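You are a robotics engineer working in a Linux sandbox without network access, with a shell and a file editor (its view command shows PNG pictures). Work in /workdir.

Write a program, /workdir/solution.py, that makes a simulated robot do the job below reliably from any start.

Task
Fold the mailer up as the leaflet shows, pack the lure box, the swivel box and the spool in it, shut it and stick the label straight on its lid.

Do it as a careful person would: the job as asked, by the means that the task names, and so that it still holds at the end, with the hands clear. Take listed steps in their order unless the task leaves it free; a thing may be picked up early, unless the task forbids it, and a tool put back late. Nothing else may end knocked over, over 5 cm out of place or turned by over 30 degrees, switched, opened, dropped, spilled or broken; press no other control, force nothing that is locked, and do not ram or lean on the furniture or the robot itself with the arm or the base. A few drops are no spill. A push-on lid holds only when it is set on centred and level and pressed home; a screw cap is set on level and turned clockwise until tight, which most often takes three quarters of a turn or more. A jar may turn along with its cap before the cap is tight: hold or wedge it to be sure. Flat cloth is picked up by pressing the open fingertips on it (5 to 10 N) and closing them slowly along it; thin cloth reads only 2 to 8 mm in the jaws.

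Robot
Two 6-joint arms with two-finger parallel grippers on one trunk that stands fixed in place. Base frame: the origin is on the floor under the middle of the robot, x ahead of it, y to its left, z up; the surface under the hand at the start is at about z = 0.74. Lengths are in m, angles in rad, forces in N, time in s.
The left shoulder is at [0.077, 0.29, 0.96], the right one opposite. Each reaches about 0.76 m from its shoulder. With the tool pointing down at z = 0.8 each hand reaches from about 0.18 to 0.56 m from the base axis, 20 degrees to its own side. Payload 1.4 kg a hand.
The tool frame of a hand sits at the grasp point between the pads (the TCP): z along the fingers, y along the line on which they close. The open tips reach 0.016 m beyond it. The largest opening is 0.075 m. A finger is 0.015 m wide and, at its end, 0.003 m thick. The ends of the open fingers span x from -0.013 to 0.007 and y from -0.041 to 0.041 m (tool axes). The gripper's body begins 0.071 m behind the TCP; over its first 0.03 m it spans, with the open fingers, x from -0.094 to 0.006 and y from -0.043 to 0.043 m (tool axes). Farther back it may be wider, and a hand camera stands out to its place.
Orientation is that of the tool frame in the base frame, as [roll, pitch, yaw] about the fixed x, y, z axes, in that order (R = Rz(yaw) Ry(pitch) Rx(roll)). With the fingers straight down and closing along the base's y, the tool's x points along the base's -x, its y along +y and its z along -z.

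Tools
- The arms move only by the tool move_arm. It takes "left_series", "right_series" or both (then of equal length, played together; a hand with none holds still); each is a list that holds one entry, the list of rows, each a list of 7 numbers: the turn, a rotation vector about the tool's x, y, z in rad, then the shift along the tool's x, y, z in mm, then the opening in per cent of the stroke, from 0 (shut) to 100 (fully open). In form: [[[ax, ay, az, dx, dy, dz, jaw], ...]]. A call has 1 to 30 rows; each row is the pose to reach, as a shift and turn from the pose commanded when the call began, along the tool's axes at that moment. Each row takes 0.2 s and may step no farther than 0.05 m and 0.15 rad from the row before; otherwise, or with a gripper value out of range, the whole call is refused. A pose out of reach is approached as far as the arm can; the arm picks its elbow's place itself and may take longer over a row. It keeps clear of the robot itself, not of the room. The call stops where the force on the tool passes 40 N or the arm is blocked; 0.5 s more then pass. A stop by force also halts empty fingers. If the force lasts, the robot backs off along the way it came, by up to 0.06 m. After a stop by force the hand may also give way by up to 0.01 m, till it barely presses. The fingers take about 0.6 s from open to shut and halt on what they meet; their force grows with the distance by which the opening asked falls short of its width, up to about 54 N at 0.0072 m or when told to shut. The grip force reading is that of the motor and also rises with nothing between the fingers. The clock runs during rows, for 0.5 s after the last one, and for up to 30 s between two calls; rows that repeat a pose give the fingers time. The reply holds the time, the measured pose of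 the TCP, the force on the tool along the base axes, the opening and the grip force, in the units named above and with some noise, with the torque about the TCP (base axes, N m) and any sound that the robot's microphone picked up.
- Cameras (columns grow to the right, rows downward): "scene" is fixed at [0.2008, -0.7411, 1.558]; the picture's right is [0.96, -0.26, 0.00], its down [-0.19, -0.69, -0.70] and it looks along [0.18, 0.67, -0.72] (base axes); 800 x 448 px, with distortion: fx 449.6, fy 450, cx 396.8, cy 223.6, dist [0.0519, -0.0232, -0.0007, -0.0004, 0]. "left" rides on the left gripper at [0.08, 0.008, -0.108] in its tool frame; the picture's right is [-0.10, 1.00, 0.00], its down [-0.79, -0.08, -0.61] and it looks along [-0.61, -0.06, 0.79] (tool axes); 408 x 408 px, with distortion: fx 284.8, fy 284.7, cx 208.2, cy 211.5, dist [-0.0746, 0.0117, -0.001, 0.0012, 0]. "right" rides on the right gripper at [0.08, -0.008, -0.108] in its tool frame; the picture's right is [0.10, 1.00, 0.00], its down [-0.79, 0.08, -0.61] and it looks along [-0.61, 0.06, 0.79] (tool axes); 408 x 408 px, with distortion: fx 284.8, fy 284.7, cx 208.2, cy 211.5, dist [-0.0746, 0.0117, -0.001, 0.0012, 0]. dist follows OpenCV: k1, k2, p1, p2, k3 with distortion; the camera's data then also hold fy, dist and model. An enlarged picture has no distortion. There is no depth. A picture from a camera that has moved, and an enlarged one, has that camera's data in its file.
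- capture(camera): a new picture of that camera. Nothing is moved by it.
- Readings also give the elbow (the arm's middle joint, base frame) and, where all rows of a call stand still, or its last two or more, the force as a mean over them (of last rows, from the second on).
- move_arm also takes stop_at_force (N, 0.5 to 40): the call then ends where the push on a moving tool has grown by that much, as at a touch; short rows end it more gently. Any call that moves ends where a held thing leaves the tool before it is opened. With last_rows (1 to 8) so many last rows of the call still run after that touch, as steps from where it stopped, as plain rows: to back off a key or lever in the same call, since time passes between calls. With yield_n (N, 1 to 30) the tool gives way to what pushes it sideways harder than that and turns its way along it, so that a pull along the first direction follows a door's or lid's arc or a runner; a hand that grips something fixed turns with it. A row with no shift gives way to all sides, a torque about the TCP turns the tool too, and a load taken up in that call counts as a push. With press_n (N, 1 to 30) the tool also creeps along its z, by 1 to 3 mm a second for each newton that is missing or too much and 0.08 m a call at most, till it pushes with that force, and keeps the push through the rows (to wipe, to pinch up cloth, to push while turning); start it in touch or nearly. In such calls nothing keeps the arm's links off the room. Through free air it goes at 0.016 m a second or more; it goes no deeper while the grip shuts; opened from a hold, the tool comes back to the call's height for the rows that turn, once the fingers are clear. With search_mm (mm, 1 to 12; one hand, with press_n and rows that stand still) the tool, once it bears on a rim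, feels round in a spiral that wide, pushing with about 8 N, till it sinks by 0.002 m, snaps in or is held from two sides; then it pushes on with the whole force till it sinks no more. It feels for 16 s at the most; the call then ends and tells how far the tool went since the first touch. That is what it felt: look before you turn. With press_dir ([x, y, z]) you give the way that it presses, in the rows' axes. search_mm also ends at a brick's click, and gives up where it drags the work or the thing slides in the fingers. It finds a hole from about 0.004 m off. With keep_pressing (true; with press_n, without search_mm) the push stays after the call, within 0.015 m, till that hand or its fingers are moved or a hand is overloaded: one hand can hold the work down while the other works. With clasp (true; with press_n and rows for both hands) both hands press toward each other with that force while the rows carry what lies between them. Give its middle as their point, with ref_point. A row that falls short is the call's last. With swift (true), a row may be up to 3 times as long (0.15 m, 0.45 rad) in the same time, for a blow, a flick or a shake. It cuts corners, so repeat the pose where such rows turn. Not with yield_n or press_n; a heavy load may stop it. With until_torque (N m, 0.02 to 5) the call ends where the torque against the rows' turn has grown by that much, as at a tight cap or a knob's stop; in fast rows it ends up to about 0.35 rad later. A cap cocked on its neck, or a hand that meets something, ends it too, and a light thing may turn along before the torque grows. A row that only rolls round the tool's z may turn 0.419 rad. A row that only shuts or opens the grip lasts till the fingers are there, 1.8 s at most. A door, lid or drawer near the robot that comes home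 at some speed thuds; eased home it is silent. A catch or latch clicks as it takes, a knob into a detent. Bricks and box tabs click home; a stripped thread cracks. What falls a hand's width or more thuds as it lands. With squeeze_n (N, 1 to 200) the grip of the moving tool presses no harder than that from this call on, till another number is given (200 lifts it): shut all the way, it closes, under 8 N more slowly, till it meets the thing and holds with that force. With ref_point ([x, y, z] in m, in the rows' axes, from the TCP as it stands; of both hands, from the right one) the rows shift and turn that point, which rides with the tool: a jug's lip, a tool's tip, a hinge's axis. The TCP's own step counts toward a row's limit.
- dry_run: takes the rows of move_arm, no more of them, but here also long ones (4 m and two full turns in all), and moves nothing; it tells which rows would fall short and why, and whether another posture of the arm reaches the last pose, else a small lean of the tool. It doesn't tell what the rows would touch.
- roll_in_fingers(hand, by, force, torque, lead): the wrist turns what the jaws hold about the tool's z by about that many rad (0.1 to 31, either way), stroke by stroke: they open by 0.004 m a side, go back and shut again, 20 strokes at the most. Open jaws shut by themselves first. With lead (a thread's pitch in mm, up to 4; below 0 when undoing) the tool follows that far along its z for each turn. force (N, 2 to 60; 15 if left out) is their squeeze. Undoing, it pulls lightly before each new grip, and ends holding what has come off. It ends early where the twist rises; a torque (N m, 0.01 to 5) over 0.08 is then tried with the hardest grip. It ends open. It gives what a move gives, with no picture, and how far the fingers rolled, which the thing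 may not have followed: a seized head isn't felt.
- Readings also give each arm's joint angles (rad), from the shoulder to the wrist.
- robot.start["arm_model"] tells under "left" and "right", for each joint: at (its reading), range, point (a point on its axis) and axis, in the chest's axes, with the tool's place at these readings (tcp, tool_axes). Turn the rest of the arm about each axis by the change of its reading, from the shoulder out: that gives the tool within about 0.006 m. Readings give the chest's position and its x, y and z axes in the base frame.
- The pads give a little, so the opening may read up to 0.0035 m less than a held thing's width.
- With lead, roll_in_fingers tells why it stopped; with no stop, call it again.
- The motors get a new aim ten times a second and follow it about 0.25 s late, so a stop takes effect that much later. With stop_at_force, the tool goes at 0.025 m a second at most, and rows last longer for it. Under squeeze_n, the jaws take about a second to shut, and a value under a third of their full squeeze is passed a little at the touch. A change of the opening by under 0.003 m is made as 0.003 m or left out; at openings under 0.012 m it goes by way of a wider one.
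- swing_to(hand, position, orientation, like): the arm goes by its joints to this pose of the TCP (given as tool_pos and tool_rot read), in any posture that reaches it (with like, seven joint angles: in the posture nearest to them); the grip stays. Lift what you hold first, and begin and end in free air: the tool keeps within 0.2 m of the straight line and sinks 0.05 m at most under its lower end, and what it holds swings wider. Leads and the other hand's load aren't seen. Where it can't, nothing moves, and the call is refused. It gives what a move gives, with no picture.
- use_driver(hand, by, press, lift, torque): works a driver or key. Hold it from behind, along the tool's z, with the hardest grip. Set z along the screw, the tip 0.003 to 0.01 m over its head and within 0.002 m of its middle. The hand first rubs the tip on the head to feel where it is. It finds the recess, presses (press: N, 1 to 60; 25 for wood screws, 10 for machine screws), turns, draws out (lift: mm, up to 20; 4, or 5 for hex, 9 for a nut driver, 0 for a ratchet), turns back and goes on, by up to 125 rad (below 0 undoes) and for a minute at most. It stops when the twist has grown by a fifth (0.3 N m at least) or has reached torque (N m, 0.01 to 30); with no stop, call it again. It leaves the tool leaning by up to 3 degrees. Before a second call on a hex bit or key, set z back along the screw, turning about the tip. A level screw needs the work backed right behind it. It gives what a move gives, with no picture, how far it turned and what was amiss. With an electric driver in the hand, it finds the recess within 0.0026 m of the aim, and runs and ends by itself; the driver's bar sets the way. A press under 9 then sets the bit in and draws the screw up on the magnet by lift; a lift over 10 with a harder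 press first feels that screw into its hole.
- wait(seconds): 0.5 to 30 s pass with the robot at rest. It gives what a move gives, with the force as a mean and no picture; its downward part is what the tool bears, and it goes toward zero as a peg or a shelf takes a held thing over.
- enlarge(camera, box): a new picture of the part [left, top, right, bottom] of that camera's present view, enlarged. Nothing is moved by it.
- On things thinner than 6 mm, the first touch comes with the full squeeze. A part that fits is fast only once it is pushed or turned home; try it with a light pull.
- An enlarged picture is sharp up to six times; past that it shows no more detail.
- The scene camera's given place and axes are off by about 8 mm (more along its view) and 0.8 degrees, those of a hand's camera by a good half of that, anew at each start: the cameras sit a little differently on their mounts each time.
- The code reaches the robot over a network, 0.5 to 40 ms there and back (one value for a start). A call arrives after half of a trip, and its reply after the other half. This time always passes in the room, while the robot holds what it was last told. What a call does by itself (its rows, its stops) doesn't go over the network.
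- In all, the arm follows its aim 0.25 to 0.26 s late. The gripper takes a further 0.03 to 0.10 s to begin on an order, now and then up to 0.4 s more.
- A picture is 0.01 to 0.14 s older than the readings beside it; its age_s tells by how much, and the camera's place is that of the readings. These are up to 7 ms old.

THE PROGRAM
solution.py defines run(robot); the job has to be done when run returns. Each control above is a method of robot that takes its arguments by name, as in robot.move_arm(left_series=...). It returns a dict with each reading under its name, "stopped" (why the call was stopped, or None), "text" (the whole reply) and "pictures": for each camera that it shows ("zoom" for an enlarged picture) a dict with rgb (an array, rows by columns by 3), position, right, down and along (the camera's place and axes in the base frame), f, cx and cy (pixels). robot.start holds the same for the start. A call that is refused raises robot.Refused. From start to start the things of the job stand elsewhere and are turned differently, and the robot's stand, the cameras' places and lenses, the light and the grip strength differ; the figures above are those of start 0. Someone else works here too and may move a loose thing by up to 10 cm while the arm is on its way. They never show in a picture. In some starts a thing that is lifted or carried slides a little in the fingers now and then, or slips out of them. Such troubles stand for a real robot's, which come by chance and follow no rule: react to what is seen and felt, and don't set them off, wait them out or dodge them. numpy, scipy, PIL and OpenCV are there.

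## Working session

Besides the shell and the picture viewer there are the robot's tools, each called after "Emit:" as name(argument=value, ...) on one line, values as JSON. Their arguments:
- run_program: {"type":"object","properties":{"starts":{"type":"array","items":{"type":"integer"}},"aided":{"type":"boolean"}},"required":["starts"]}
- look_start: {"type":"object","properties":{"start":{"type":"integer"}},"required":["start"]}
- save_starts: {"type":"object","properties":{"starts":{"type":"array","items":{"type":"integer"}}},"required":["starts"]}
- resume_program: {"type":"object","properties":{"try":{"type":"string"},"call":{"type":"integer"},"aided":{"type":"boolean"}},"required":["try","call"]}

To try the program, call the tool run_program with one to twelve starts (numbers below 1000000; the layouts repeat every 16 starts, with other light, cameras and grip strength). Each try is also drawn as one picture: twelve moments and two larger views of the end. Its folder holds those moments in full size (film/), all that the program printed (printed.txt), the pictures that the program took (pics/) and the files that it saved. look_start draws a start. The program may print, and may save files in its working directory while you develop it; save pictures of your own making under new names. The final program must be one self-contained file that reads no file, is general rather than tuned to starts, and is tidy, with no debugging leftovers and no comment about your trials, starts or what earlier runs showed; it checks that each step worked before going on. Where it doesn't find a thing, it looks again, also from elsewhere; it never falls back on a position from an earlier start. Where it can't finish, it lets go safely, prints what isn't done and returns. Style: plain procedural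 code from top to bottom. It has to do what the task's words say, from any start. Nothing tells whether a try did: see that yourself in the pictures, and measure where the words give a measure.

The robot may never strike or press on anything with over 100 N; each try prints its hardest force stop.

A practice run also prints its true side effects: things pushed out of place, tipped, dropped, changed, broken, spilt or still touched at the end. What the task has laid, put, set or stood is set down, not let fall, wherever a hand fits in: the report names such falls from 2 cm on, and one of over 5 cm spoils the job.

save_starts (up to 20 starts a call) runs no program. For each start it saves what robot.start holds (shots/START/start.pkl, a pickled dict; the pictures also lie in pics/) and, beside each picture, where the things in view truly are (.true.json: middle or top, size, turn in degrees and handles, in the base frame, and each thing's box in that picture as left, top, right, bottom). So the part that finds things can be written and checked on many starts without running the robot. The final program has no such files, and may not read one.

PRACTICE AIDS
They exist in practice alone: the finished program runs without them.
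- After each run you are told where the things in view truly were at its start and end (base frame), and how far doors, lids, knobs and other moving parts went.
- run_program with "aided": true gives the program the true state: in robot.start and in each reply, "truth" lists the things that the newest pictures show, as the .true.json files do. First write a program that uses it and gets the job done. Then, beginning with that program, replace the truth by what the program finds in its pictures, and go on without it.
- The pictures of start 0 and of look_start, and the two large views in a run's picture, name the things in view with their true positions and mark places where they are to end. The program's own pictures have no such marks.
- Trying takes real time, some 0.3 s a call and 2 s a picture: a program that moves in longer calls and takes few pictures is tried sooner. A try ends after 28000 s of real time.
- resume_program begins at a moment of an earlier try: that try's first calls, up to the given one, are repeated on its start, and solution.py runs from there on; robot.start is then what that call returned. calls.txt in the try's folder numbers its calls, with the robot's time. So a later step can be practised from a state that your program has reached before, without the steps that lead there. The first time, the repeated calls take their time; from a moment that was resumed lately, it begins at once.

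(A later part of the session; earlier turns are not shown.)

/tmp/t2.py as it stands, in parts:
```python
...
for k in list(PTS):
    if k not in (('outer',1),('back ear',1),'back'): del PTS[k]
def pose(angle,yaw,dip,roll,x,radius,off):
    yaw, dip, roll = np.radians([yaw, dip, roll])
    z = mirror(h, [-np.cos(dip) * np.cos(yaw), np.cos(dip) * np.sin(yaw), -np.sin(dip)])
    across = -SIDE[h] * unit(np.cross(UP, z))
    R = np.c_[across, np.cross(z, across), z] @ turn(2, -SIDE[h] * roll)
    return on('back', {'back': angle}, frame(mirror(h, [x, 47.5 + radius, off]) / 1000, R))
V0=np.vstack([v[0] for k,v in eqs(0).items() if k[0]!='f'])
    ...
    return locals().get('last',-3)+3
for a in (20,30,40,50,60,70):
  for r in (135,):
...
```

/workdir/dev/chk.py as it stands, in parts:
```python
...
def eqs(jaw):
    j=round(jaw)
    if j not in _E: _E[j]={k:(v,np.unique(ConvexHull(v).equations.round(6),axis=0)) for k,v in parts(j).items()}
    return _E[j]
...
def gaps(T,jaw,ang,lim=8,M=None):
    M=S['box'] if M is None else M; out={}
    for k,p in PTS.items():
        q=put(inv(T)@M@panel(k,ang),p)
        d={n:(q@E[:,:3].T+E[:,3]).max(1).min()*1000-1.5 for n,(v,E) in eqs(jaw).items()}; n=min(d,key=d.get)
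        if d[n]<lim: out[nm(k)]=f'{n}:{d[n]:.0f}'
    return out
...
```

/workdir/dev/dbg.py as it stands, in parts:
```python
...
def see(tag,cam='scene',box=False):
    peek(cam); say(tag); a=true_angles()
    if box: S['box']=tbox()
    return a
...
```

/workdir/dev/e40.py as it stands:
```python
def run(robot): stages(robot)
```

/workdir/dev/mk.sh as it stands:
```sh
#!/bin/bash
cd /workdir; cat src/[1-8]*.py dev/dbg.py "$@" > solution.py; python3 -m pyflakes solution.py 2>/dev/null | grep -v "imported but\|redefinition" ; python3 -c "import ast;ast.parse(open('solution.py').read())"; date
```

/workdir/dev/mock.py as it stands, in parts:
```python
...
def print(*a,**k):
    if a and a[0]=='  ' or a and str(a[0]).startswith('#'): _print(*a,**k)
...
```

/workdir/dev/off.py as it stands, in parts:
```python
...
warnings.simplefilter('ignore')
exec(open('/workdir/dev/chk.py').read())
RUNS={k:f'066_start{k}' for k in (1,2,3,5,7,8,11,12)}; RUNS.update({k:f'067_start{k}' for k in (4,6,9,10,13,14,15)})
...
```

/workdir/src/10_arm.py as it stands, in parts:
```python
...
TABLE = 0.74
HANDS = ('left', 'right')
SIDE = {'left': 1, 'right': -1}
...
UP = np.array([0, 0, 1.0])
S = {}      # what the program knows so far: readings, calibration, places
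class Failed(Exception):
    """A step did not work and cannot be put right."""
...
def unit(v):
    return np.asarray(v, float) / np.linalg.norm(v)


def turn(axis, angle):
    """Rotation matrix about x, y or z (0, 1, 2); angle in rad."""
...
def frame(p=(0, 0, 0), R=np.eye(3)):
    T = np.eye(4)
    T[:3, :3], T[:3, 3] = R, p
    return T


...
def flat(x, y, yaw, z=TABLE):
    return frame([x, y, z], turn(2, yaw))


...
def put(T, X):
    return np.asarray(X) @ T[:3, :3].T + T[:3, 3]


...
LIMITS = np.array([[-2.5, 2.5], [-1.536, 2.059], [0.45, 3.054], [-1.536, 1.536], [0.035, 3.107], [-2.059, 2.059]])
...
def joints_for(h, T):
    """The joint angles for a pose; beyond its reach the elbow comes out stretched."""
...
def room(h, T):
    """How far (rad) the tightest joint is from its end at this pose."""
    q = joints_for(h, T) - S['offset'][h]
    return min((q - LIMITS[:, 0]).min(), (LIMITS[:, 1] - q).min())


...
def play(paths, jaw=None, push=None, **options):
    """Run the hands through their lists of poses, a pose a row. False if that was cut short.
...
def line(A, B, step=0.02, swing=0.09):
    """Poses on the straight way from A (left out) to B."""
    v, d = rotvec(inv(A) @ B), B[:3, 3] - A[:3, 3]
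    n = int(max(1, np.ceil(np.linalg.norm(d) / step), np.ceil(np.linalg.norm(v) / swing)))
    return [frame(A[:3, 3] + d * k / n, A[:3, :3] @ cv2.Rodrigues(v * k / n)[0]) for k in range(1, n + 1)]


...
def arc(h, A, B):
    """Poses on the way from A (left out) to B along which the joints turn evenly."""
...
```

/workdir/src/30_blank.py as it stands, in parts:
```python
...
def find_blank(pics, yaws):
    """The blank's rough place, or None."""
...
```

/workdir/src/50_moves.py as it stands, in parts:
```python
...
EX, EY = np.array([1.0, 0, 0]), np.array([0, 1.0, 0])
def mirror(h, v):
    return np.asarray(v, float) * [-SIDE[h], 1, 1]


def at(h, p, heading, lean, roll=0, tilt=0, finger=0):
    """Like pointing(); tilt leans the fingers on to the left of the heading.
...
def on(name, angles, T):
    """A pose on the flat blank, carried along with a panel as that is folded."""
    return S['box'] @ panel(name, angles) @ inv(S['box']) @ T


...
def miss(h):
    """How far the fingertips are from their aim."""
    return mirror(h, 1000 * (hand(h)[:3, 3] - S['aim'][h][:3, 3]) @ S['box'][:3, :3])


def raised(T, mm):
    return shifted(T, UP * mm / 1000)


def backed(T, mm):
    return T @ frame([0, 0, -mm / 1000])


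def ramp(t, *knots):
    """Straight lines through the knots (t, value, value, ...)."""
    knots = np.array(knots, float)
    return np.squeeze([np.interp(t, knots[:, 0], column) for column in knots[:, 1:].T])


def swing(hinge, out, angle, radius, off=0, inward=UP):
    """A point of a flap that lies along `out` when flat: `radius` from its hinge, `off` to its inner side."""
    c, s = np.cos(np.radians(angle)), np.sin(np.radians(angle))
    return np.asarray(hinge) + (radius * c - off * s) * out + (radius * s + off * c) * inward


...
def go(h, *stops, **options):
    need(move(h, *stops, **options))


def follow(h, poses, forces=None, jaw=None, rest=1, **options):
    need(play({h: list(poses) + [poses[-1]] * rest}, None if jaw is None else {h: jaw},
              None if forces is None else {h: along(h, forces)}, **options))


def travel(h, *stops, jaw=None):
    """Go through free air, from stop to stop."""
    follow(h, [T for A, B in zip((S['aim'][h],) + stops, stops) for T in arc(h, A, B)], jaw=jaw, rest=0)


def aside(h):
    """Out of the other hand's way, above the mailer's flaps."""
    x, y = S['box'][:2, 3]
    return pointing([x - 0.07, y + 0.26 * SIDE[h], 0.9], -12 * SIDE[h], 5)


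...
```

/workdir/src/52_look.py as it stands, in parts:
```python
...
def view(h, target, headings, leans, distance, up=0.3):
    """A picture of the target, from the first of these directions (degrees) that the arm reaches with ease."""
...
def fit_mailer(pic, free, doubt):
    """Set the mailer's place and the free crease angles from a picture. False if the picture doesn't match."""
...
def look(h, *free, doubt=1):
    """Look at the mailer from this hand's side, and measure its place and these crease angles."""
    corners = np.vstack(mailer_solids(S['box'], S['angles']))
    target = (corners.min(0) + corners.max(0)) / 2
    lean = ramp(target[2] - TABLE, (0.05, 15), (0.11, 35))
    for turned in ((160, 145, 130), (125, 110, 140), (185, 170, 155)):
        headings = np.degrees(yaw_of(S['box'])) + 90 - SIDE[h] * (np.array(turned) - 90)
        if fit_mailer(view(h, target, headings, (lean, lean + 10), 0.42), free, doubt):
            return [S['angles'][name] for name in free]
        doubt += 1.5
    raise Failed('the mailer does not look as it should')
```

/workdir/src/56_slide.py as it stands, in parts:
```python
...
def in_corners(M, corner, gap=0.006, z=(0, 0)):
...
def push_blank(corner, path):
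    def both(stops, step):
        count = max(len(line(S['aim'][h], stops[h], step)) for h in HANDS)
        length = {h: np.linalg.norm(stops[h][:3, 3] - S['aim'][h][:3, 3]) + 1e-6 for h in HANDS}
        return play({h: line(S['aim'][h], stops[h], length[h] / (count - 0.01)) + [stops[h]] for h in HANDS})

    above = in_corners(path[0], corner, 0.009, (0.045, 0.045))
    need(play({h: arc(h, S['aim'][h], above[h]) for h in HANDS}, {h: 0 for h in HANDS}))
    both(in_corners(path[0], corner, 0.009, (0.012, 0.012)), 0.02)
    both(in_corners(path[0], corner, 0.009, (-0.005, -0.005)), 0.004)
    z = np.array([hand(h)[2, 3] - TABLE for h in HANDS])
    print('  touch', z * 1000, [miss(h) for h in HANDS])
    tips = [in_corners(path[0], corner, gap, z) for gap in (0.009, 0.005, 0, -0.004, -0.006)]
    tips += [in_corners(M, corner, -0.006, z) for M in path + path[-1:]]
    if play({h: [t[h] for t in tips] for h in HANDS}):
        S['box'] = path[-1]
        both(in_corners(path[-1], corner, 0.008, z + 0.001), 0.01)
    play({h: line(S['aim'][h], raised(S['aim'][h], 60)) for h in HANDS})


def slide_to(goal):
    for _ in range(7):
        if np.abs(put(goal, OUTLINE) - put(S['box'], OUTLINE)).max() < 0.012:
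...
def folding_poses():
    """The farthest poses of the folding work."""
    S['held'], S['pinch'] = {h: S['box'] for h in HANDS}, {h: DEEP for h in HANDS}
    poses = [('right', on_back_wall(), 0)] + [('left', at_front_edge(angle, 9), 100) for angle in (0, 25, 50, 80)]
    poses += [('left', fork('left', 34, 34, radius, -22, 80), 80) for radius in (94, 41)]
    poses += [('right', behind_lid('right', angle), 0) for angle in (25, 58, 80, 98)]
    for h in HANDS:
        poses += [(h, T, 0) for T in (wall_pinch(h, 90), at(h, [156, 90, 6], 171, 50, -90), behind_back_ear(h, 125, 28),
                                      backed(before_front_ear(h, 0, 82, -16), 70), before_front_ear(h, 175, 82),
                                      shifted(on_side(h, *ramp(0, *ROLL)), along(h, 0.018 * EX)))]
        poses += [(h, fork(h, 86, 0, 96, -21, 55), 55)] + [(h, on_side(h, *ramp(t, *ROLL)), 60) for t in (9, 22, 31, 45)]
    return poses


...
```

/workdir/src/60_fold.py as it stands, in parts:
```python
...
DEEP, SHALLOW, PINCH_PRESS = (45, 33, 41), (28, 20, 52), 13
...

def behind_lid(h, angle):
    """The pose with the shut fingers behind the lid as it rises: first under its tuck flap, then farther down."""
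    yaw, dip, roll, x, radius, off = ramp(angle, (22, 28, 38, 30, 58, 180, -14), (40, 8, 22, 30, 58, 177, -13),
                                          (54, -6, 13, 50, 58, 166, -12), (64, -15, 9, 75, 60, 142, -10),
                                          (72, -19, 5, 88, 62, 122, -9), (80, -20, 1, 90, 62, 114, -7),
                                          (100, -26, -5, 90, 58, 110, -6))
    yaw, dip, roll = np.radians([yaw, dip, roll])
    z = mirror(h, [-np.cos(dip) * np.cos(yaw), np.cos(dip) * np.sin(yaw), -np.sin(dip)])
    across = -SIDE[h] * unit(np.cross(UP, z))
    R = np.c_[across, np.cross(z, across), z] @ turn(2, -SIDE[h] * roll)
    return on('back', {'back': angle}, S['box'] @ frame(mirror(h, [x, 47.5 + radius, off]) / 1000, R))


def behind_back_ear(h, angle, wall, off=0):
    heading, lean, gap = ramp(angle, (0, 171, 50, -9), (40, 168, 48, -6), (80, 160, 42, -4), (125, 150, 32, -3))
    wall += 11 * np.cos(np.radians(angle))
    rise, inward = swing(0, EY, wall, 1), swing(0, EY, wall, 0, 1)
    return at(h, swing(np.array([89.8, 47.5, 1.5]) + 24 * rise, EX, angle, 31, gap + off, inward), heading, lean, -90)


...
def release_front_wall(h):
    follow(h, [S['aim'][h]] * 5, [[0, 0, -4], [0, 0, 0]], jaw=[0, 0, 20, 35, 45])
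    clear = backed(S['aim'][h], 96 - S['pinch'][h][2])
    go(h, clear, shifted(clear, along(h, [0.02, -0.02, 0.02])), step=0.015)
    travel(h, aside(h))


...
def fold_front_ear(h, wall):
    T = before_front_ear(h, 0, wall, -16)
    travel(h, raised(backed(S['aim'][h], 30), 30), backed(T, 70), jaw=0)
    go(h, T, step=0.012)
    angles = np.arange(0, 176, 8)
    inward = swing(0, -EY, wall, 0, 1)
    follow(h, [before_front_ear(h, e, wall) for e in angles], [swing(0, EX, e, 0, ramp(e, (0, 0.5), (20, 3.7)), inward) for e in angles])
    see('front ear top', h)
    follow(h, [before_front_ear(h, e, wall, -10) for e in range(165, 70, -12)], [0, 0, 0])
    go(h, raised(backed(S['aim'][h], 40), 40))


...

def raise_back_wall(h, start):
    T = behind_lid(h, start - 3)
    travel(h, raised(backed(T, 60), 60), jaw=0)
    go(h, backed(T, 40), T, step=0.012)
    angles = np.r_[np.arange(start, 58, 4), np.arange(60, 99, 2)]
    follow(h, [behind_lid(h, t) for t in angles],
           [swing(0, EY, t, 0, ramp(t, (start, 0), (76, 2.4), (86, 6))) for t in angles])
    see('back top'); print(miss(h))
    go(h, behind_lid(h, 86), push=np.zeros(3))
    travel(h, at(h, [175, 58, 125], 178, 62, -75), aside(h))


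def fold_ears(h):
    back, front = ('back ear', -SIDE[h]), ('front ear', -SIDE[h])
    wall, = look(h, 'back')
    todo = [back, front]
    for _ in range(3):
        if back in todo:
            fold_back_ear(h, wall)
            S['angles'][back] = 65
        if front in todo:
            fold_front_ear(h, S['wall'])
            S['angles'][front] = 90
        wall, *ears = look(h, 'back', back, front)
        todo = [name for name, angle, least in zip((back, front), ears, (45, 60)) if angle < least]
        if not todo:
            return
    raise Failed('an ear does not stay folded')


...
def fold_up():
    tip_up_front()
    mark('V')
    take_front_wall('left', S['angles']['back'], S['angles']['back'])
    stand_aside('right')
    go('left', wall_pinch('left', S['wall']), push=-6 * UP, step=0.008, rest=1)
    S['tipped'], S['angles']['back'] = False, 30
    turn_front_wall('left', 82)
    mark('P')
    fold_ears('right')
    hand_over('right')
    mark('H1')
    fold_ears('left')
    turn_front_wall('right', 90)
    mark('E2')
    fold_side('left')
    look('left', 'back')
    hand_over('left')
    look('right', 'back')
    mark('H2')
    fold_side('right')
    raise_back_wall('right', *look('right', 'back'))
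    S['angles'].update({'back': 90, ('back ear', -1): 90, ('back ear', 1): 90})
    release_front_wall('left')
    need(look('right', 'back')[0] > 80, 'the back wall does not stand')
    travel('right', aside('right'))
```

```bash
cd /workdir && cat > /tmp/t3.py <<'EOF'
exec(open('/tmp/t2.py').read().split("for a in (20,30")[0].replace("('back ear',1),'back')","('back ear',1),'back',('wing',1))"))
for a,r,dips in ((22,182,(30,35,40)),(34,180,(20,25,30,35)),(46,178,(20,25,30,35)),(58,176,(15,20,25,30)),(68,174,(5,10,15,20)),(75,170,(0,5,10)),(76,150,(0,5)),(78,130,(0,5))):
    for dip in dips:
      out=[]
      for yaw in range(-40,31,5):
        for roll in (-30,-15,0,15,30,45,60,75,90):
            off=-4-19*np.tan(np.radians(dip))
            T=pose(a,yaw,dip,roll,58,r,off); z=put(T,V0)[:,2].min()*1000
            if z<14: continue
            rm=min(np.degrees(room(h,M@T)) for M in Ms)
            if rm<6: continue
            g=min([float(v.split(':')[1]) for k,v in gaps(T,0,{**base,'back':a},20).items()]+[20])
            out.append((min(rm,3*g+18),round(rm),g,round(z),yaw,roll))
      print(a,r,dip,[tuple(round(c) for c in o[1:]) for o in sorted(out,reverse=True)[:5]])
EOF
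time python3 /tmp/t3.py
```

```text
22 182 30 [(13, 3, 15, 25, -15), (11, -4, 34, 25, 0), (10, -9, 41, 25, 15), (22, -10, 32, 30, 0), (21, -10, 38, 30, 15)]
22 182 35 [(10, -1, 22, 25, -15), (8, -4, 41, 25, 0), (9, -5, 46, 25, 15), (21, -6, 44, 30, 15), (11, -7, 35, 25, 30)]
22 182 40 [(18, 1, 15, 30, -30), (18, -3, 49, 30, 15), (9, -3, 42, 25, 30), (21, -5, 37, 30, 30), (15, -5, 23, 25, 45)]
34 180 20 [(24, 3, 28, 20, 0), (20, 6, 16, 15, -15), (15, 7, 32, 15, 0), (10, 5, 53, 15, 15), (21, -3, 50, 20, 15)]
34 180 25 [(31, 4, 19, 20, -15), (28, 3, 35, 20, 0), (23, 6, 23, 15, -15), (28, 1, 15, 25, -15), (19, 7, 39, 15, 0)]
34 180 30 [(32, 4, 26, 20, -15), (28, 5, 22, 15, -30), (35, 3, 17, 20, -30), (30, 3, 42, 20, 0), (24, 6, 30, 15, -15)]
34 180 35 [(32, 4, 33, 20, -15), (27, 5, 29, 15, -30), (35, 3, 24, 20, -30), (30, 3, 48, 20, 0), (24, 7, 38, 15, -15)]
46 178 20 [(25, 4, 29, 10, -30), (25, 6, 33, 10, -15), (25, 5, 38, 15, 0), (25, 4, 27, 15, -15), (24, 3, 56, 15, 15)]
46 178 25 [(30, 5, 44, 15, 0), (30, 6, 39, 10, -15), (31, 4, 36, 10, -30), (30, 4, 33, 15, -15), (29, 7, 50, 10, 0)]
46 178 30 [(36, 7, 45, 10, -15), (35, 7, 50, 5, -30), (35, 7, 55, 10, 0), (34, 7, 71, 10, 15), (34, 9, 52, 5, -15)]
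46 178 35 [(41, 7, 51, 10, -15), (40, 7, 61, 10, 0), (40, 7, 56, 5, -30), (39, 7, 76, 10, 15), (37, 9, 58, 5, -15)]
58 176 15 [(19, 8, 77, -10, -30), (19, 12, 75, -10, -15), (19, 4, 49, 5, -30), (18, 6, 47, 5, -15), (18, 7, 68, -5, -30)]
58 176 20 [(26, 10, 92, -15, -30), (25, 8, 82, -10, -30), (24, 12, 80, -10, -15), (24, 4, 54, 5, -30), (24, 14, 83, -10, 0)]
58 176 25 [(32, 10, 96, -15, -30), (30, 9, 86, -10, -30), (30, 12, 84, -10, -15), (30, 4, 59, 5, -30), (30, 7, 76, -5, -30)]
58 176 30 [(37, 10, 99, -15, -30), (36, 9, 90, -10, -30), (36, 12, 89, -10, -15), (36, 8, 80, -5, -30), (36, 6, 72, 0, -30)]
68 174 5 [(15, 8, 89, -15, -30), (15, 11, 89, -15, -15), (12, 10, 100, -20, -30), (11, 7, 78, -10, -30), (11, 13, 90, -15, 0)]
68 174 10 [(22, 10, 104, -20, -30), (20, 13, 105, -20, -15), (18, 8, 92, -15, -30), (18, 11, 93, -15, -15), (18, 13, 93, -15, 0)]
68 174 15 [(27, 11, 119, -25, -30), (26, 9, 107, -20, -30), (26, 13, 109, -20, -15), (25, 15, 107, -20, 0), (23, 8, 96, -15, -30)]
68 174 20 [(34, 11, 122, -25, -30), (31, 9, 110, -20, -30), (31, 13, 112, -20, -15), (30, 15, 110, -20, 0), (30, 14, 124, -25, -15)]
75 170 0 [(17, 7, 101, -20, -30), (15, 9, 104, -20, -15), (13, 6, 90, -15, -30), (13, 8, 92, -15, -15), (13, 10, 90, -15, 0)]
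75 170 5 [(24, 9, 116, -25, -30), (21, 11, 119, -25, -15), (20, 7, 104, -20, -30), (20, 9, 106, -20, -15), (20, 11, 104, -20, 0)]
75 170 10 [(32, 10, 132, -30, -30), (27, 9, 119, -25, -30), (27, 11, 120, -25, -15), (27, 13, 119, -25, 0), (24, 12, 133, -30, -15)]
76 150 0 [(18, -2, 95, -25, -30), (17, -2, 86, -20, -15), (14, -2, 98, -25, -15), (11, -1, 107, -30, -30), (17, -3, 83, -20, 0)]
76 150 5 [(18, 0, 123, -35, -30), (26, -1, 110, -30, -30), (25, -2, 98, -25, -30), (24, -2, 100, -25, -15), (21, -2, 112, -30, -15)]
78 130 0 [(13, -2, 88, -15, 90), (8, -2, 80, -10, 90), (13, -4, 107, -15, 75), (8, -5, 99, -10, 75), (13, -6, 103, -15, 60)]
78 130 5 [(25, -5, 81, -25, -15), (20, -5, 69, -20, -15), (15, -5, 120, -40, -15), (7, -5, 25, 0, -15), (30, -6, 94, -30, -15)]
real	0m3.360s
user	0m3.456s
sys	0m0.076s
```

```bash
cd /workdir && cat > /tmp/t3.py <<'EOF'
exec(open('/tmp/t2.py').read().split("for a in (20,30")[0].replace("('back ear',1),'back')","('back ear',1),'back',('wing',1),('top',1),'lid')"))
for a,r,dips in ((74,150,(0,)),(76,130,(0,-4)),(80,112,(0,-4)),(90,110,(-2,-6)),(98,110,(-5,-10))):
    for dip in dips:
      for yaw,roll in ((-20,-10),(-25,-10),(-30,-10),(-25,0),(-30,0),(-35,-10),(-25,15),(-20,90),(-26,90)):
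            off=-5-19*np.tan(np.radians(max(dip,0)))
            T=pose(a,yaw,dip,roll,58,r,off); z=put(T,V0)[:,2].min()*1000
            rm=[round(np.degrees(room(h,M@T))) for M in Ms]
            print(a,r,dip,yaw,roll,rm,round(z),gaps(T,0,{**base,'back':min(a,90)},12))
EOF
time python3 /tmp/t3.py | cut -c1-150 | awk 'NR%1==0' | head -90
```

```text
74 150 0 -20 -10 [17, 19, 17, 15, 25] 81 {'lid': 'f+1:-2', 'wing+1': 'F+1:-2'}
74 150 0 -25 -10 [22, 3, 22, -12, 28] 93 {'lid': 'f+1:-2', 'wing+1': 'F+1:-1'}
74 150 0 -30 -10 [25, -12, 17, -12, 31] 105 {'lid': 'f+1:-2', 'wing+1': 'f+1:-0'}
74 150 0 -25 0 [22, -12, 21, -12, 28] 93 {'lid': 'f+1:-1', 'wing+1': 'f+1:-1'}
74 150 0 -30 0 [23, -12, 15, -12, 31] 105 {'lid': 'f+1:-1', 'wing+1': 'f+1:-1'}
74 150 0 -35 -10 [21, -12, 11, -12, 35] 117 {'lid': 'f+1:-1', 'wing+1': 'f+1:0'}
74 150 0 -25 15 [22, -12, 17, -12, 27] 98 {'lid': 'f+1:-2', 'wing+1': 'f+1:-2'}
74 150 0 -20 90 [17, -12, 12, -12, 22] 106 {'lid': 'f-1:-1', 'wing+1': 'f-1:-1'}
74 150 0 -26 90 [21, -12, -5, -12, 26] 116 {'lid': 'f+1:-1', 'wing+1': 'f-1:-1'}
76 130 0 -20 -10 [17, 20, 18, 20, 26] 64 {'lid': 'F+1:-5', 'wing+1': 'F+1:-8'}
76 130 0 -25 -10 [22, 23, 22, 17, 29] 76 {'lid': 'F+1:-5', 'wing+1': 'F+1:-8'}
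76 130 0 -30 -10 [27, 11, 27, 0, 32] 89 {'lid': 'F+1:-6', 'wing+1': 'F+1:-7'}
76 130 0 -25 0 [22, 17, 22, 10, 29] 75 {'lid': 'F+1:-4', 'wing+1': 'F+1:-8'}
76 130 0 -30 0 [27, 0, 25, -12, 32] 88 {'lid': 'F+1:-4', 'wing+1': 'F+1:-7'}
76 130 0 -35 -10 [30, -12, 23, -12, 36] 101 {'lid': 'F+1:-6', 'wing+1': 'F+1:-6'}
76 130 0 -25 15 [22, 6, 22, -12, 28] 79 {'lid': 'f+1:-2', 'wing+1': 'F+1:-7'}
76 130 0 -20 90 [17, -2, 17, -12, 23] 92 {'lid': 'f+1:-1', 'wing+1': 'f+1:-1'}
76 130 0 -26 90 [23, -12, 18, -12, 27] 101 {'lid': 'f-1:-1', 'wing+1': 'F+1:-1'}
76 130 -4 -20 -10 [16, 16, 16, 9, 22] 61 {'lid': 'F+1:-5', 'wing+1': 'F+1:-6'}
76 130 -4 -25 -10 [21, -3, 17, -12, 25] 73 {'lid': 'F+1:-5', 'wing+1': 'F+1:-5'}
76 130 -4 -30 -10 [21, -12, 13, -12, 29] 85 {'lid': 'F+1:-5', 'wing+1': 'F+1:-4'}
76 130 -4 -25 0 [21, -12, 14, -12, 25] 73 {'lid': 'F+1:-1', 'wing+1': 'F+1:-5'}
76 130 -4 -30 0 [20, -12, 11, -12, 29] 85 {'lid': 'F+1:-2', 'wing+1': 'F+1:-4'}
76 130 -4 -35 -10 [18, -12, 9, -12, 33] 97 {'lid': 'F+1:-5', 'wing+1': 'F+1:-3'}
76 130 -4 -25 15 [20, -12, 11, -12, 25] 77 {'lid': 'f+1:-0', 'wing+1': 'F+1:-5'}
76 130 -4 -20 90 [17, -12, -9, -12, 20] 88 {'lid': 'f+1:-1', 'wing+1': 'f-1:1'}
76 130 -4 -26 90 [15, -12, -12, -12, 24] 97 {'lid': 'f+1:-1', 'wing+1': 'f-1:1'}
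80 112 0 -20 -10 [18, 21, 18, 21, 28] 51 {'lid': 'F+1:-5', 'wing+1': 'F+1:-8'}
80 112 0 -25 -10 [23, 25, 23, 25, 31] 63 {'lid': 'F+1:-5', 'wing+1': 'F+1:-8'}
80 112 0 -30 -10 [28, 30, 28, 27, 35] 76 {'lid': 'F+1:-6', 'wing+1': 'F+1:-8'}
80 112 0 -25 0 [23, 25, 23, 25, 31] 61 {'lid': 'F+1:-6', 'wing+1': 'F+1:-8'}
80 112 0 -30 0 [28, 27, 28, 22, 34] 74 {'lid': 'F+1:-7', 'wing+1': 'F+1:-8'}
80 112 0 -35 -10 [33, 24, 33, 19, 39] 88 {'lid': 'F+1:-6', 'wing+1': 'F+1:-8'}
80 112 0 -25 15 [23, 25, 23, 24, 30] 63 {'lid': 'f+1:-2', 'wing+1': 'F+1:-10'}
80 112 0 -20 90 [18, 20, 18, 16, 25] 83 {'lid': 'f-1:-1', 'wing+1': 'body:-2'}
80 112 0 -26 90 [24, 9, 24, -3, 29] 93 {'lid': 'f-1:-1', 'wing+1': 'body:-2'}
80 112 -4 -20 -10 [17, 18, 17, 18, 24] 49 {'lid': 'F+1:-5', 'wing+1': 'F+1:-12'}
80 112 -4 -25 -10 [22, 23, 22, 21, 27] 61 {'lid': 'F+1:-6', 'wing+1': 'F+1:-11'}
80 112 -4 -30 -10 [27, 17, 27, 10, 31] 73 {'lid': 'F+1:-6', 'wing+1': 'F+1:-9'}
80 112 -4 -25 0 [22, 21, 22, 14, 27] 59 {'lid': 'F+1:-3', 'wing+1': 'F+1:-10'}
80 112 -4 -30 0 [27, 10, 25, -2, 31] 71 {'lid': 'F+1:-4', 'wing+1': 'F+1:-9'}
80 112 -4 -35 -10 [31, 6, 24, -12, 35] 85 {'lid': 'F+1:-7', 'wing+1': 'F+1:-8'}
80 112 -4 -25 15 [22, 11, 22, 0, 27] 62 {'lid': 'f+1:-0', 'wing+1': 'F+1:-9'}
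80 112 -4 -20 90 [17, -12, 17, -12, 22] 79 {'lid': 'f+1:-1', 'wing+1': 'f-1:1'}
80 112 -4 -26 90 [23, -12, 17, -12, 26] 89 {'lid': 'f+1:-1', 'wing+1': 'f-1:1'}
90 110 -2 -20 -10 [19, 23, 19, 23, 31] 50 {'lid': 'F+1:-5', 'wing+1': 'F+1:-10'}
90 110 -2 -25 -10 [24, 27, 24, 27, 35] 63 {'lid': 'F+1:-6', 'wing+1': 'F+1:-10'}
90 110 -2 -30 -10 [29, 32, 29, 32, 39] 76 {'lid': 'F+1:-6', 'wing+1': 'F+1:-10'}
90 110 -2 -25 0 [24, 27, 24, 27, 34] 65 {'lid': 'F+1:-5', 'wing+1': 'F+1:-11'}
90 110 -2 -30 0 [29, 32, 29, 32, 38] 78 {'lid': 'F+1:-6', 'wing+1': 'F+1:-10'}
90 110 -2 -35 -10 [34, 37, 34, 37, 43] 89 {'lid': 'F+1:-6', 'wing+1': 'F+1:-10'}
90 110 -2 -25 15 [24, 27, 24, 27, 34] 63 {'lid': 'f+1:-1', 'wing+1': 'F+1:-11'}
90 110 -2 -20 90 [18, 21, 18, 21, 27] 99 {'lid': 'f+1:-1', 'wing+1': 'f-1:-0'}
90 110 -2 -26 90 [24, 27, 24, 27, 32] 109 {'lid': 'f+1:-1', 'wing+1': 'f-1:-0'}
90 110 -6 -20 -10 [18, 20, 18, 20, 27] 50 {'lid': 'F+1:-6', 'wing+1': 'F+1:-10'}
90 110 -6 -25 -10 [23, 25, 23, 25, 31] 63 {'lid': 'F+1:-7', 'wing+1': 'F+1:-9'}
90 110 -6 -30 -10 [28, 30, 28, 30, 35] 76 {'lid': 'F+1:-7', 'wing+1': 'F+1:-8'}
90 110 -6 -25 0 [23, 25, 23, 25, 31] 64 {'lid': 'F+1:-2', 'wing+1': 'F+1:-8'}
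90 110 -6 -30 0 [28, 30, 28, 30, 35] 77 {'lid': 'F+1:-2', 'wing+1': 'F+1:-7'}
90 110 -6 -35 -10 [31, 35, 31, 34, 40] 89 {'lid': 'F+1:-8', 'wing+1': 'F+1:-7'}
90 110 -6 -25 15 [23, 25, 23, 25, 30] 63 {'lid': 'f+1:0', 'wing+1': 'F+1:-7'}
90 110 -6 -20 90 [18, 19, 18, 19, 24] 96 {'lid': 'f+1:-1', 'wing+1': 'f-1:1'}
90 110 -6 -26 90 [24, 18, 24, 11, 29] 105 {'lid': 'f+1:-1', 'wing+1': 'f-1:1'}
98 110 -5 -20 -10 [19, 23, 19, 23, 32] 51 {'lid': 'f-1:-1', 'wing+1': 'F-1:-11'}
98 110 -5 -25 -10 [25, 28, 25, 28, 36] 64 {'lid': 'f-1:-1', 'wing+1': 'F-1:-11'}
98 110 -5 -30 -10 [30, 33, 30, 33, 41] 77 {'lid': 'f-1:-1', 'wing+1': 'F-1:-11'}
98 110 -5 -25 0 [25, 28, 25, 28, 36] 64 {'lid': 'F-1:-1', 'wing+1': 'F-1:-10'}
98 110 -5 -30 0 [30, 33, 30, 33, 41] 77 {'lid': 'F-1:-2', 'wing+1': 'F-1:-10'}
98 110 -5 -35 -10 [34, 38, 33, 38, 45] 90 {'lid': 'f-1:-0', 'wing+1': 'F-1:-9'}
98 110 -5 -25 15 [25, 28, 25, 28, 35] 64 {'lid': 'F-1:-6', 'wing+1': 'F-1:-9'}
98 110 -5 -20 90 [19, 22, 19, 22, 28] 100 {'lid': 'f-1:-4', 'wing+1': 'F-1:-12'}
98 110 -5 -26 90 [25, 28, 25, 28, 33] 110 {'lid': 'f-1:-4', 'wing+1': 'F-1:-12'}
98 110 -10 -20 -10 [15, 21, 16, 21, 28] 52 {'lid': 'f-1:-3', 'wing+1': 'F-1:-9'}
98 110 -10 -25 -10 [20, 26, 20, 26, 32] 65 {'lid': 'f-1:-3', 'wing+1': 'F-1:-9'}
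98 110 -10 -30 -10 [23, 31, 23, 31, 37] 78 {'lid': 'f-1:-3', 'wing+1': 'F-1:-9'}
98 110 -10 -25 0 [24, 26, 24, 26, 32] 66 {'lid': 'F-1:-5', 'wing+1': 'F-1:-8'}
98 110 -10 -30 0 [29, 31, 29, 31, 37] 79 {'lid': 'F-1:-7', 'wing+1': 'F-1:-8'}
98 110 -10 -35 -10 [26, 36, 26, 36, 42] 91 {'lid': 'F-1:-3', 'wing+1': 'F-1:-9'}
98 110 -10 -25 15 [24, 26, 24, 26, 32] 65 {'lid': 'F-1:-5', 'wing+1': 'F-1:-6'}
98 110 -10 -20 90 [19, 20, 19, 20, 25] 101 {'lid': 'f-1:-4', 'wing+1': 'F+1:-9'}
98 110 -10 -26 90 [25, 26, 25, 22, 30] 111 {'lid': 'f-1:-4', 'wing+1': 'F+1:-10'}
real	0m0.699s
user	0m0.855s
sys	0m0.046s
```

```bash
cd /workdir && python3 - <<'EOF'
p='src/60_fold.py'; s=open(p).read()
old=s[s.index('def behind_lid(h, angle):'):s.index('def behind_back_ear')]
new='''def behind_lid(h, angle, out=0, up=0):
    """The pose with the shut fingers behind the lid as it rises. They reach in past its wing."""
    yaw, dip, roll, radius, off = ramp(angle, (20, 20, 29, 15, 135, -15), (30, 11, 22, 28, 134, -13), (40, 4, 19, 42, 130, -12),
                                       (50, -4, 16, 58, 126, -11), (60, -12, 12, 78, 122, -10), (70, -18, 7, 88, 117, -9),
                                       (80, -20, 1, 90, 113, -7), (100, -24, -5, 90, 110, -6))
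    yaw, dip, roll = np.radians([yaw, dip, roll])
    z = mirror(h, [-np.cos(dip) * np.cos(yaw), np.cos(dip) * np.sin(yaw), -np.sin(dip)])
    across = -SIDE[h] * unit(np.cross(UP, z))
    R = np.c_[across, np.cross(z, across), z] @ turn(2, -SIDE[h] * roll)
    p = [61 + out, 47.5 + radius + (126 - radius) * min(out / 50, 1), off + up]
    return on('back', {'back': angle}, S['box'] @ frame(mirror(h, p) / 1000, R))


'''
s=s.replace(old,new)
old=s[s.index('def raise_back_wall(h, start):'):s.index('def fold_ears(h):')]
new='''def raise_back_wall(h, start):
    """Lift the wing, reach under it and swing the lid up, with the back wall, until the ears lock in the side walls."""
    start = min(start, 66)
    T, lift = behind_lid(h, start - 2, 67, -2), ramp(start, (22, 42), (45, 12), (60, 0))
    travel(h, raised(backed(T, 60), 60), jaw=0)
    go(h, backed(T, 40), T, behind_lid(h, start, 52, lift), behind_lid(h, start, 22, lift / 4), behind_lid(h, start - 1), step=0.012)
    see('under', h); print(miss(h))
    angles = np.r_[np.arange(start, 58, 4), np.arange(max(start, 60), 99, 2)]
    follow(h, [behind_lid(h, t) for t in angles],
           [swing(0, EY, t, 0, ramp(t, (start, 1), (start + 8, 2.6), (76, 2.6), (86, 6))) for t in angles])
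    see('back top'); print(miss(h))
    go(h, behind_lid(h, 84), push=np.zeros(3))
    go(h, behind_lid(h, 82, 100))
    travel(h, aside(h))


'''
s=s.replace(old,new)
old=s[s.index("    raise_back_wall('right', *look"):]
new='''    wall, = look('right', 'back')
    for _ in range(3):
        raise_back_wall('right', wall)
        S['angles'].update({'back': 88, ('wing', 1): 20, ('back ear', -1): 90, ('back ear', 1): 90})
        wall, _ = look('right', 'back', ('wing', 1))
        if wall > 83:
            travel('right', aside('right'))
            release_front_wall('left')
            return
    raise Failed('the back wall does not stand')
'''
s=s.replace(old,new)
open(p,'w').write(s)

p='src/56_slide.py'; s=open(p).read()
old=s[s.index("    print('  touch'"):s.index("    play({h: line(S['aim'][h], raised(S['aim'][h], 60))")]
new='''    tips = [in_corners(path[0], corner, gap, z) for gap in (0.009, 0.005, 0, -0.004, -0.006)]
    tips += [in_corners(M, corner, -0.006, z) for M in path + path[-1:]]
    steps = {h: np.diff([t[h][:3, 3] for t in tips[:1] + tips], axis=0) for h in HANDS}
    drag = {h: 2 * d / (np.linalg.norm(d, axis=1)[:, None] + 0.001) - 3 * UP for h, d in steps.items()}
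    if play({h: [t[h] for t in tips] for h in HANDS}, push=drag):
        print('  touch', z * 1000, [miss(h) for h in HANDS])
        S['box'] = path[-1]
        apart = in_corners(path[-1], corner, 0.008, z + 0.001)
        play({h: line(S['aim'][h], apart[h], 0.01) + [apart[h]] for h in HANDS}, push={h: np.zeros(3) for h in HANDS})
'''
s=s.replace(old,new)
s=s.replace("""    poses += [('right', behind_lid('right', angle), 0) for angle in (25, 58, 80, 98)]""","""    poses += [('right', behind_lid('right', angle, out), 0) for angle, out in ((22, 100), (22, 0), (58, 0), (80, 0), (82, 100))]""")
open(p,'w').write(s)

p='src/52_look.py'; s=open(p).read()
s=s.replace("""        if fit_mailer(view(h, target, headings, (lean, lean + 10), 0.42), free, doubt):
            return [S['angles'][name] for name in free]
""","""        pic = view(h, target, headings, (lean, lean + 10), 0.42)
        if fit_mailer(pic, free, doubt):
            return [S['angles'][name] for name in free]
        moved = None if S['angles'] else find_blank([pic], np.radians(np.arange(0, 360, 5)))
        if moved is not None:
            S['box'], target = moved, put(moved, [0, 0.08, 0])
""")
open(p,'w').write(s)
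EOF
cat > /tmp/t1.py <<'EOF'
exec(open('/workdir/dev/chk.py').read())
base={('outer',s):90 for s in(-1,1)}; base.update({('top',s):83 for s in(-1,1)}); base.update({('inner',s):97 for s in(-1,1)}); base['front']=90
base.update({('front ear',s):90 for s in(-1,1)}); base.update({('back ear',s):80 for s in(-1,1)})
ST=[(431,35,-98),(426,-80,-98),(451,95,-90),(414,44,-100),(463,52,-90),(451,-64,-96),(414,-20,-99),(470,57,-90),(439,76,-94)]
for a,o,u in [(20,100,20),(20,67,-2),(22,52,42),(22,22,10)]+[(a,0,0) for a in (17,22,30,40,47,54,59,64,68,72,80,90,98)]+[(84,0,0),(82,50,0),(82,100,0)]:
    rs=[]
    for x,y,w in ST:
        S['box']=flat(x/1000,y/1000,np.radians(w)); S['held']={h:S['box'] for h in HANDS}; S['pinch']={h:DEEP for h in HANDS}
        T=behind_lid('right',a,o,u); q=joints_for('right',T); m=np.degrees(np.minimum(q-LIMITS[:,0],LIMITS[:,1]-q)); rs.append(f'{m.min():.0f}j{m.argmin()+1}')
    V=np.vstack([put(T,v[0]) for k,v in eqs(0).items() if k[0]!='f'])
    print(a,o,' '.join(rs),'z',round((V[:,2].min()-TABLE)*1000),gaps(T,0,{**base,'back':min(a,90)}))
for x,y,w in ST:
    S['box']=flat(x/1000,y/1000,np.radians(w))
    p=arc('right',behind_lid('right',82,100),aside('right'))
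    print(round(min(np.degrees(room('right',T)) for T in p)),[gaps(T,0,{**base,'back':90},12) for T in p if gaps(T,0,{**base,'back':90},12)])
EOF
python3 /tmp/t1.py
```

```text
20 100 38j5 27j5 39j5 41j5 35j5 28j5 33j5 35j5 40j5 z 37 {}
20 67 42j5 30j5 41j5 42j4 37j5 31j5 36j5 37j3 43j5 z 16 {'wing+1': 'f+1:-2'}
22 52 41j5 29j5 41j5 42j4 37j5 30j5 36j5 37j5 42j5 z 59 {}
22 22 44j5 32j5 41j3 41j4 39j3 33j5 39j5 35j3 45j5 z 31 {'lid': 'f+1:-1', 'wing+1': 'F-1:-6'}
17 0 48j5 36j5 30j3 47j4 29j3 37j5 43j5 23j3 46j2 z 17 {'lid': 'f+1:-3', 'outer+1': 'cam:5', 'top+1': 'cam:5', 'wing+1': 'F-1:-10'}
22 0 46j5 34j5 33j3 42j4 32j3 35j5 41j5 28j3 47j2 z 23 {'lid': 'f+1:-3', 'wing+1': 'F-1:-11'}
30 0 37j5 25j5 30j3 39j4 28j3 26j5 32j5 23j3 38j5 z 33 {'lid': 'f+1:-3', 'wing+1': 'F-1:-12'}
40 0 32j5 20j5 31j3 35j5 27j5 20j5 27j5 24j3 33j5 z 48 {'lid': 'f+1:-3', 'wing+1': 'F-1:-11'}
47 0 28j5 17j5 28j5 31j5 24j5 17j5 23j5 23j3 29j5 z 54 {'lid': 'f+1:-3', 'wing+1': 'F-1:-11'}
54 0 26j5 16j5 25j5 29j5 21j5 16j5 21j5 22j5 27j5 z 58 {'lid': 'f+1:-2', 'wing+1': 'F-1:-11'}
59 0 25j5 16j5 24j5 27j5 21j5 16j5 21j5 20j3 26j5 z 59 {'lid': 'f+1:-2', 'wing+1': 'F+1:-10'}
64 0 24j5 16j5 23j5 27j5 20j5 17j5 20j5 18j3 25j5 z 64 {'lid': 'f+1:-1', 'wing+1': 'F+1:-9'}
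68 0 24j5 17j5 23j5 26j5 21j5 17j5 21j5 17j3 25j5 z 69 {'lid': 'f+1:-1', 'wing+1': 'F-1:-7'}
72 0 24j5 18j5 23j5 26j5 21j5 18j5 21j5 17j3 25j5 z 73 {'lid': 'f+1:-0', 'wing+1': 'F-1:-6'}
80 0 23j5 18j5 23j5 25j5 20j5 18j5 20j5 19j3 24j5 z 84 {'lid': 'f+1:1', 'wing+1': 'body:-2'}
90 0 26j5 20j5 25j5 28j5 23j5 20j5 23j5 23j5 26j5 z 104 {'lid': 'f-1:0', 'wing+1': 'f-1:1'}
98 0 29j5 22j5 28j5 31j5 25j5 22j5 26j5 25j5 29j5 z 106 {'lid': 'f-1:-4', 'wing+1': 'F-1:-11'}
84 0 24j5 19j5 24j5 26j5 21j5 19j5 21j5 21j5 25j5 z 92 {'lid': 'f-1:1', 'wing+1': 'body:0'}
82 50 21j5 19j5 20j5 22j5 19j5 19j5 19j5 14j3 21j5 z 101 {'wing+1': 'F-1:1'}
82 100 19j5 6j4 19j5 19j5 5j3 -1j4 18j5 -8j3 19j5 z 101 {}
24 [{'wing+1': 'f-1:11'}, {'wing+1': 'f+1:8'}, {'wing+1': 'f+1:10'}]
8 [{'wing+1': 'f+1:11'}]
25 [{'wing+1': 'f-1:10'}, {'wing+1': 'f+1:6'}, {'wing+1': 'f+1:7'}, {'wing+1': 'f+1:11'}]
25 [{'wing+1': 'f-1:8'}, {'wing+1': 'f+1:8'}, {'wing+1': 'f+1:11'}]
10 [{'wing+1': 'f-1:11'}, {'wing+1': 'f+1:8'}, {'wing+1': 'f+1:9'}]
1 [{'wing+1': 'f+1:11'}]
24 [{'wing+1': 'f-1:10'}, {'wing+1': 'f+1:11'}]
-2 [{'wing+1': 'f-1:8'}, {'wing+1': 'f+1:9'}, {'wing+1': 'f+1:11'}]
24 [{'wing+1': 'f-1:11'}, {'wing+1': 'f+1:7'}, {'wing+1': 'f+1:7'}, {'wing+1': 'f+1:10'}]
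```

```bash
cd /workdir && python3 - <<'EOF'
p='src/60_fold.py'; s=open(p).read()
s=s.replace("""    yaw, dip, roll, radius, off = ramp(angle, (20, 20, 29, 15, 135, -15), (30, 11, 22, 28, 134, -13), (40, 4, 19, 42, 130, -12),
                                       (50, -4, 16, 58, 126, -11), (60, -12, 12, 78, 122, -10), (70, -18, 7, 88, 117, -9),
                                       (80, -20, 1, 90, 113, -7), (100, -24, -5, 90, 110, -6))""",
"""    yaw, dip, roll, radius, off = ramp(angle, (12, 20, 44, 10, 137, -15), (21, 19, 31, 15, 135, -15), (30, 11, 22, 28, 134, -13),
                                       (40, 4, 19, 42, 130, -12), (50, -4, 16, 58, 126, -11), (60, -12, 12, 78, 122, -10),
                                       (70, -18, 7, 88, 117, -9), (80, -20, 1, 90, 113, -7), (100, -24, -5, 90, 110, -6))""")
s=s.replace("behind_lid(h, start - 2, 67, -2), ramp","behind_lid(h, start, 70, -5), ramp")
s=s.replace("""    go(h, behind_lid(h, 84), push=np.zeros(3))
    go(h, behind_lid(h, 82, 100))
    travel(h, aside(h))
""","""    go(h, behind_lid(h, 86), push=np.zeros(3))
    travel(h, at(h, [175, 58, 125], 178, 62, -75))
""")
open(p,'w').write(s)
p='src/56_slide.py'; s=open(p).read()
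s=s.replace("((22, 100), (22, 0), (58, 0), (80, 0), (82, 100))","((22, 100), (22, 0), (58, 0), (80, 0), (98, 0))")
open(p,'w').write(s)
EOF
sed -i 's/^for a,o,u in .*$/for a,o,u in [(a,70,-5) for a in (14,18,22,30,45,66)]+[(a,0,0) for a in (14,18,22)]:/' /tmp/t1.py; python3 /tmp/t1.py | head -9; dev/mk.sh dev/e40.py
```

```text
14 70 51j5 42j5 34j3 53j5 30j3 43j5 47j5 25j3 52j5 z 22 {'wing+1': 'f+1:-3'}
18 70 46j5 36j5 41j3 48j5 37j3 36j5 41j5 33j3 47j5 z 21 {'wing+1': 'f+1:-1'}
22 70 41j5 30j5 41j5 44j5 37j5 30j5 36j5 36j3 42j5 z 19 {'wing+1': 'f+1:0'}
30 70 30j5 18j5 30j5 32j5 26j5 19j5 25j5 26j5 31j5 z 25 {'wing+1': 'f+1:2'}
45 70 22j5 12j5 22j5 24j5 18j5 13j5 17j5 19j5 23j5 z 47 {'wing+1': 'f+1:3'}
66 70 19j5 16j5 19j5 20j5 7j3 16j3 16j5 -4j3 20j5 z 71 {'wing+1': 'f+1:5'}
14 0 55j2 47j5 18j3 56j6 17j3 46j3 53j5 9j3 40j3 z 30 {'lid': 'f+1:-4', 'outer+1': 'cam:-0', 'top+1': 'cam:1', 'inner+1': 'cam:4', 'wing+1': 'F-1:-6'}
18 0 52j5 42j5 29j3 54j6 28j3 42j5 48j5 23j3 47j3 z 29 {'lid': 'f+1:-4', 'outer+1': 'cam:3', 'top+1': 'cam:2', 'inner+1': 'cam:7', 'wing+1': 'F-1:-7'}
22 0 48j5 36j5 34j3 46j4 33j3 37j5 43j5 28j3 48j2 z 27 {'lid': 'f+1:-3', 'outer+1': 'cam:8', 'top+1': 'cam:7', 'wing+1': 'F-1:-10'}
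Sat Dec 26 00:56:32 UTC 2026
```

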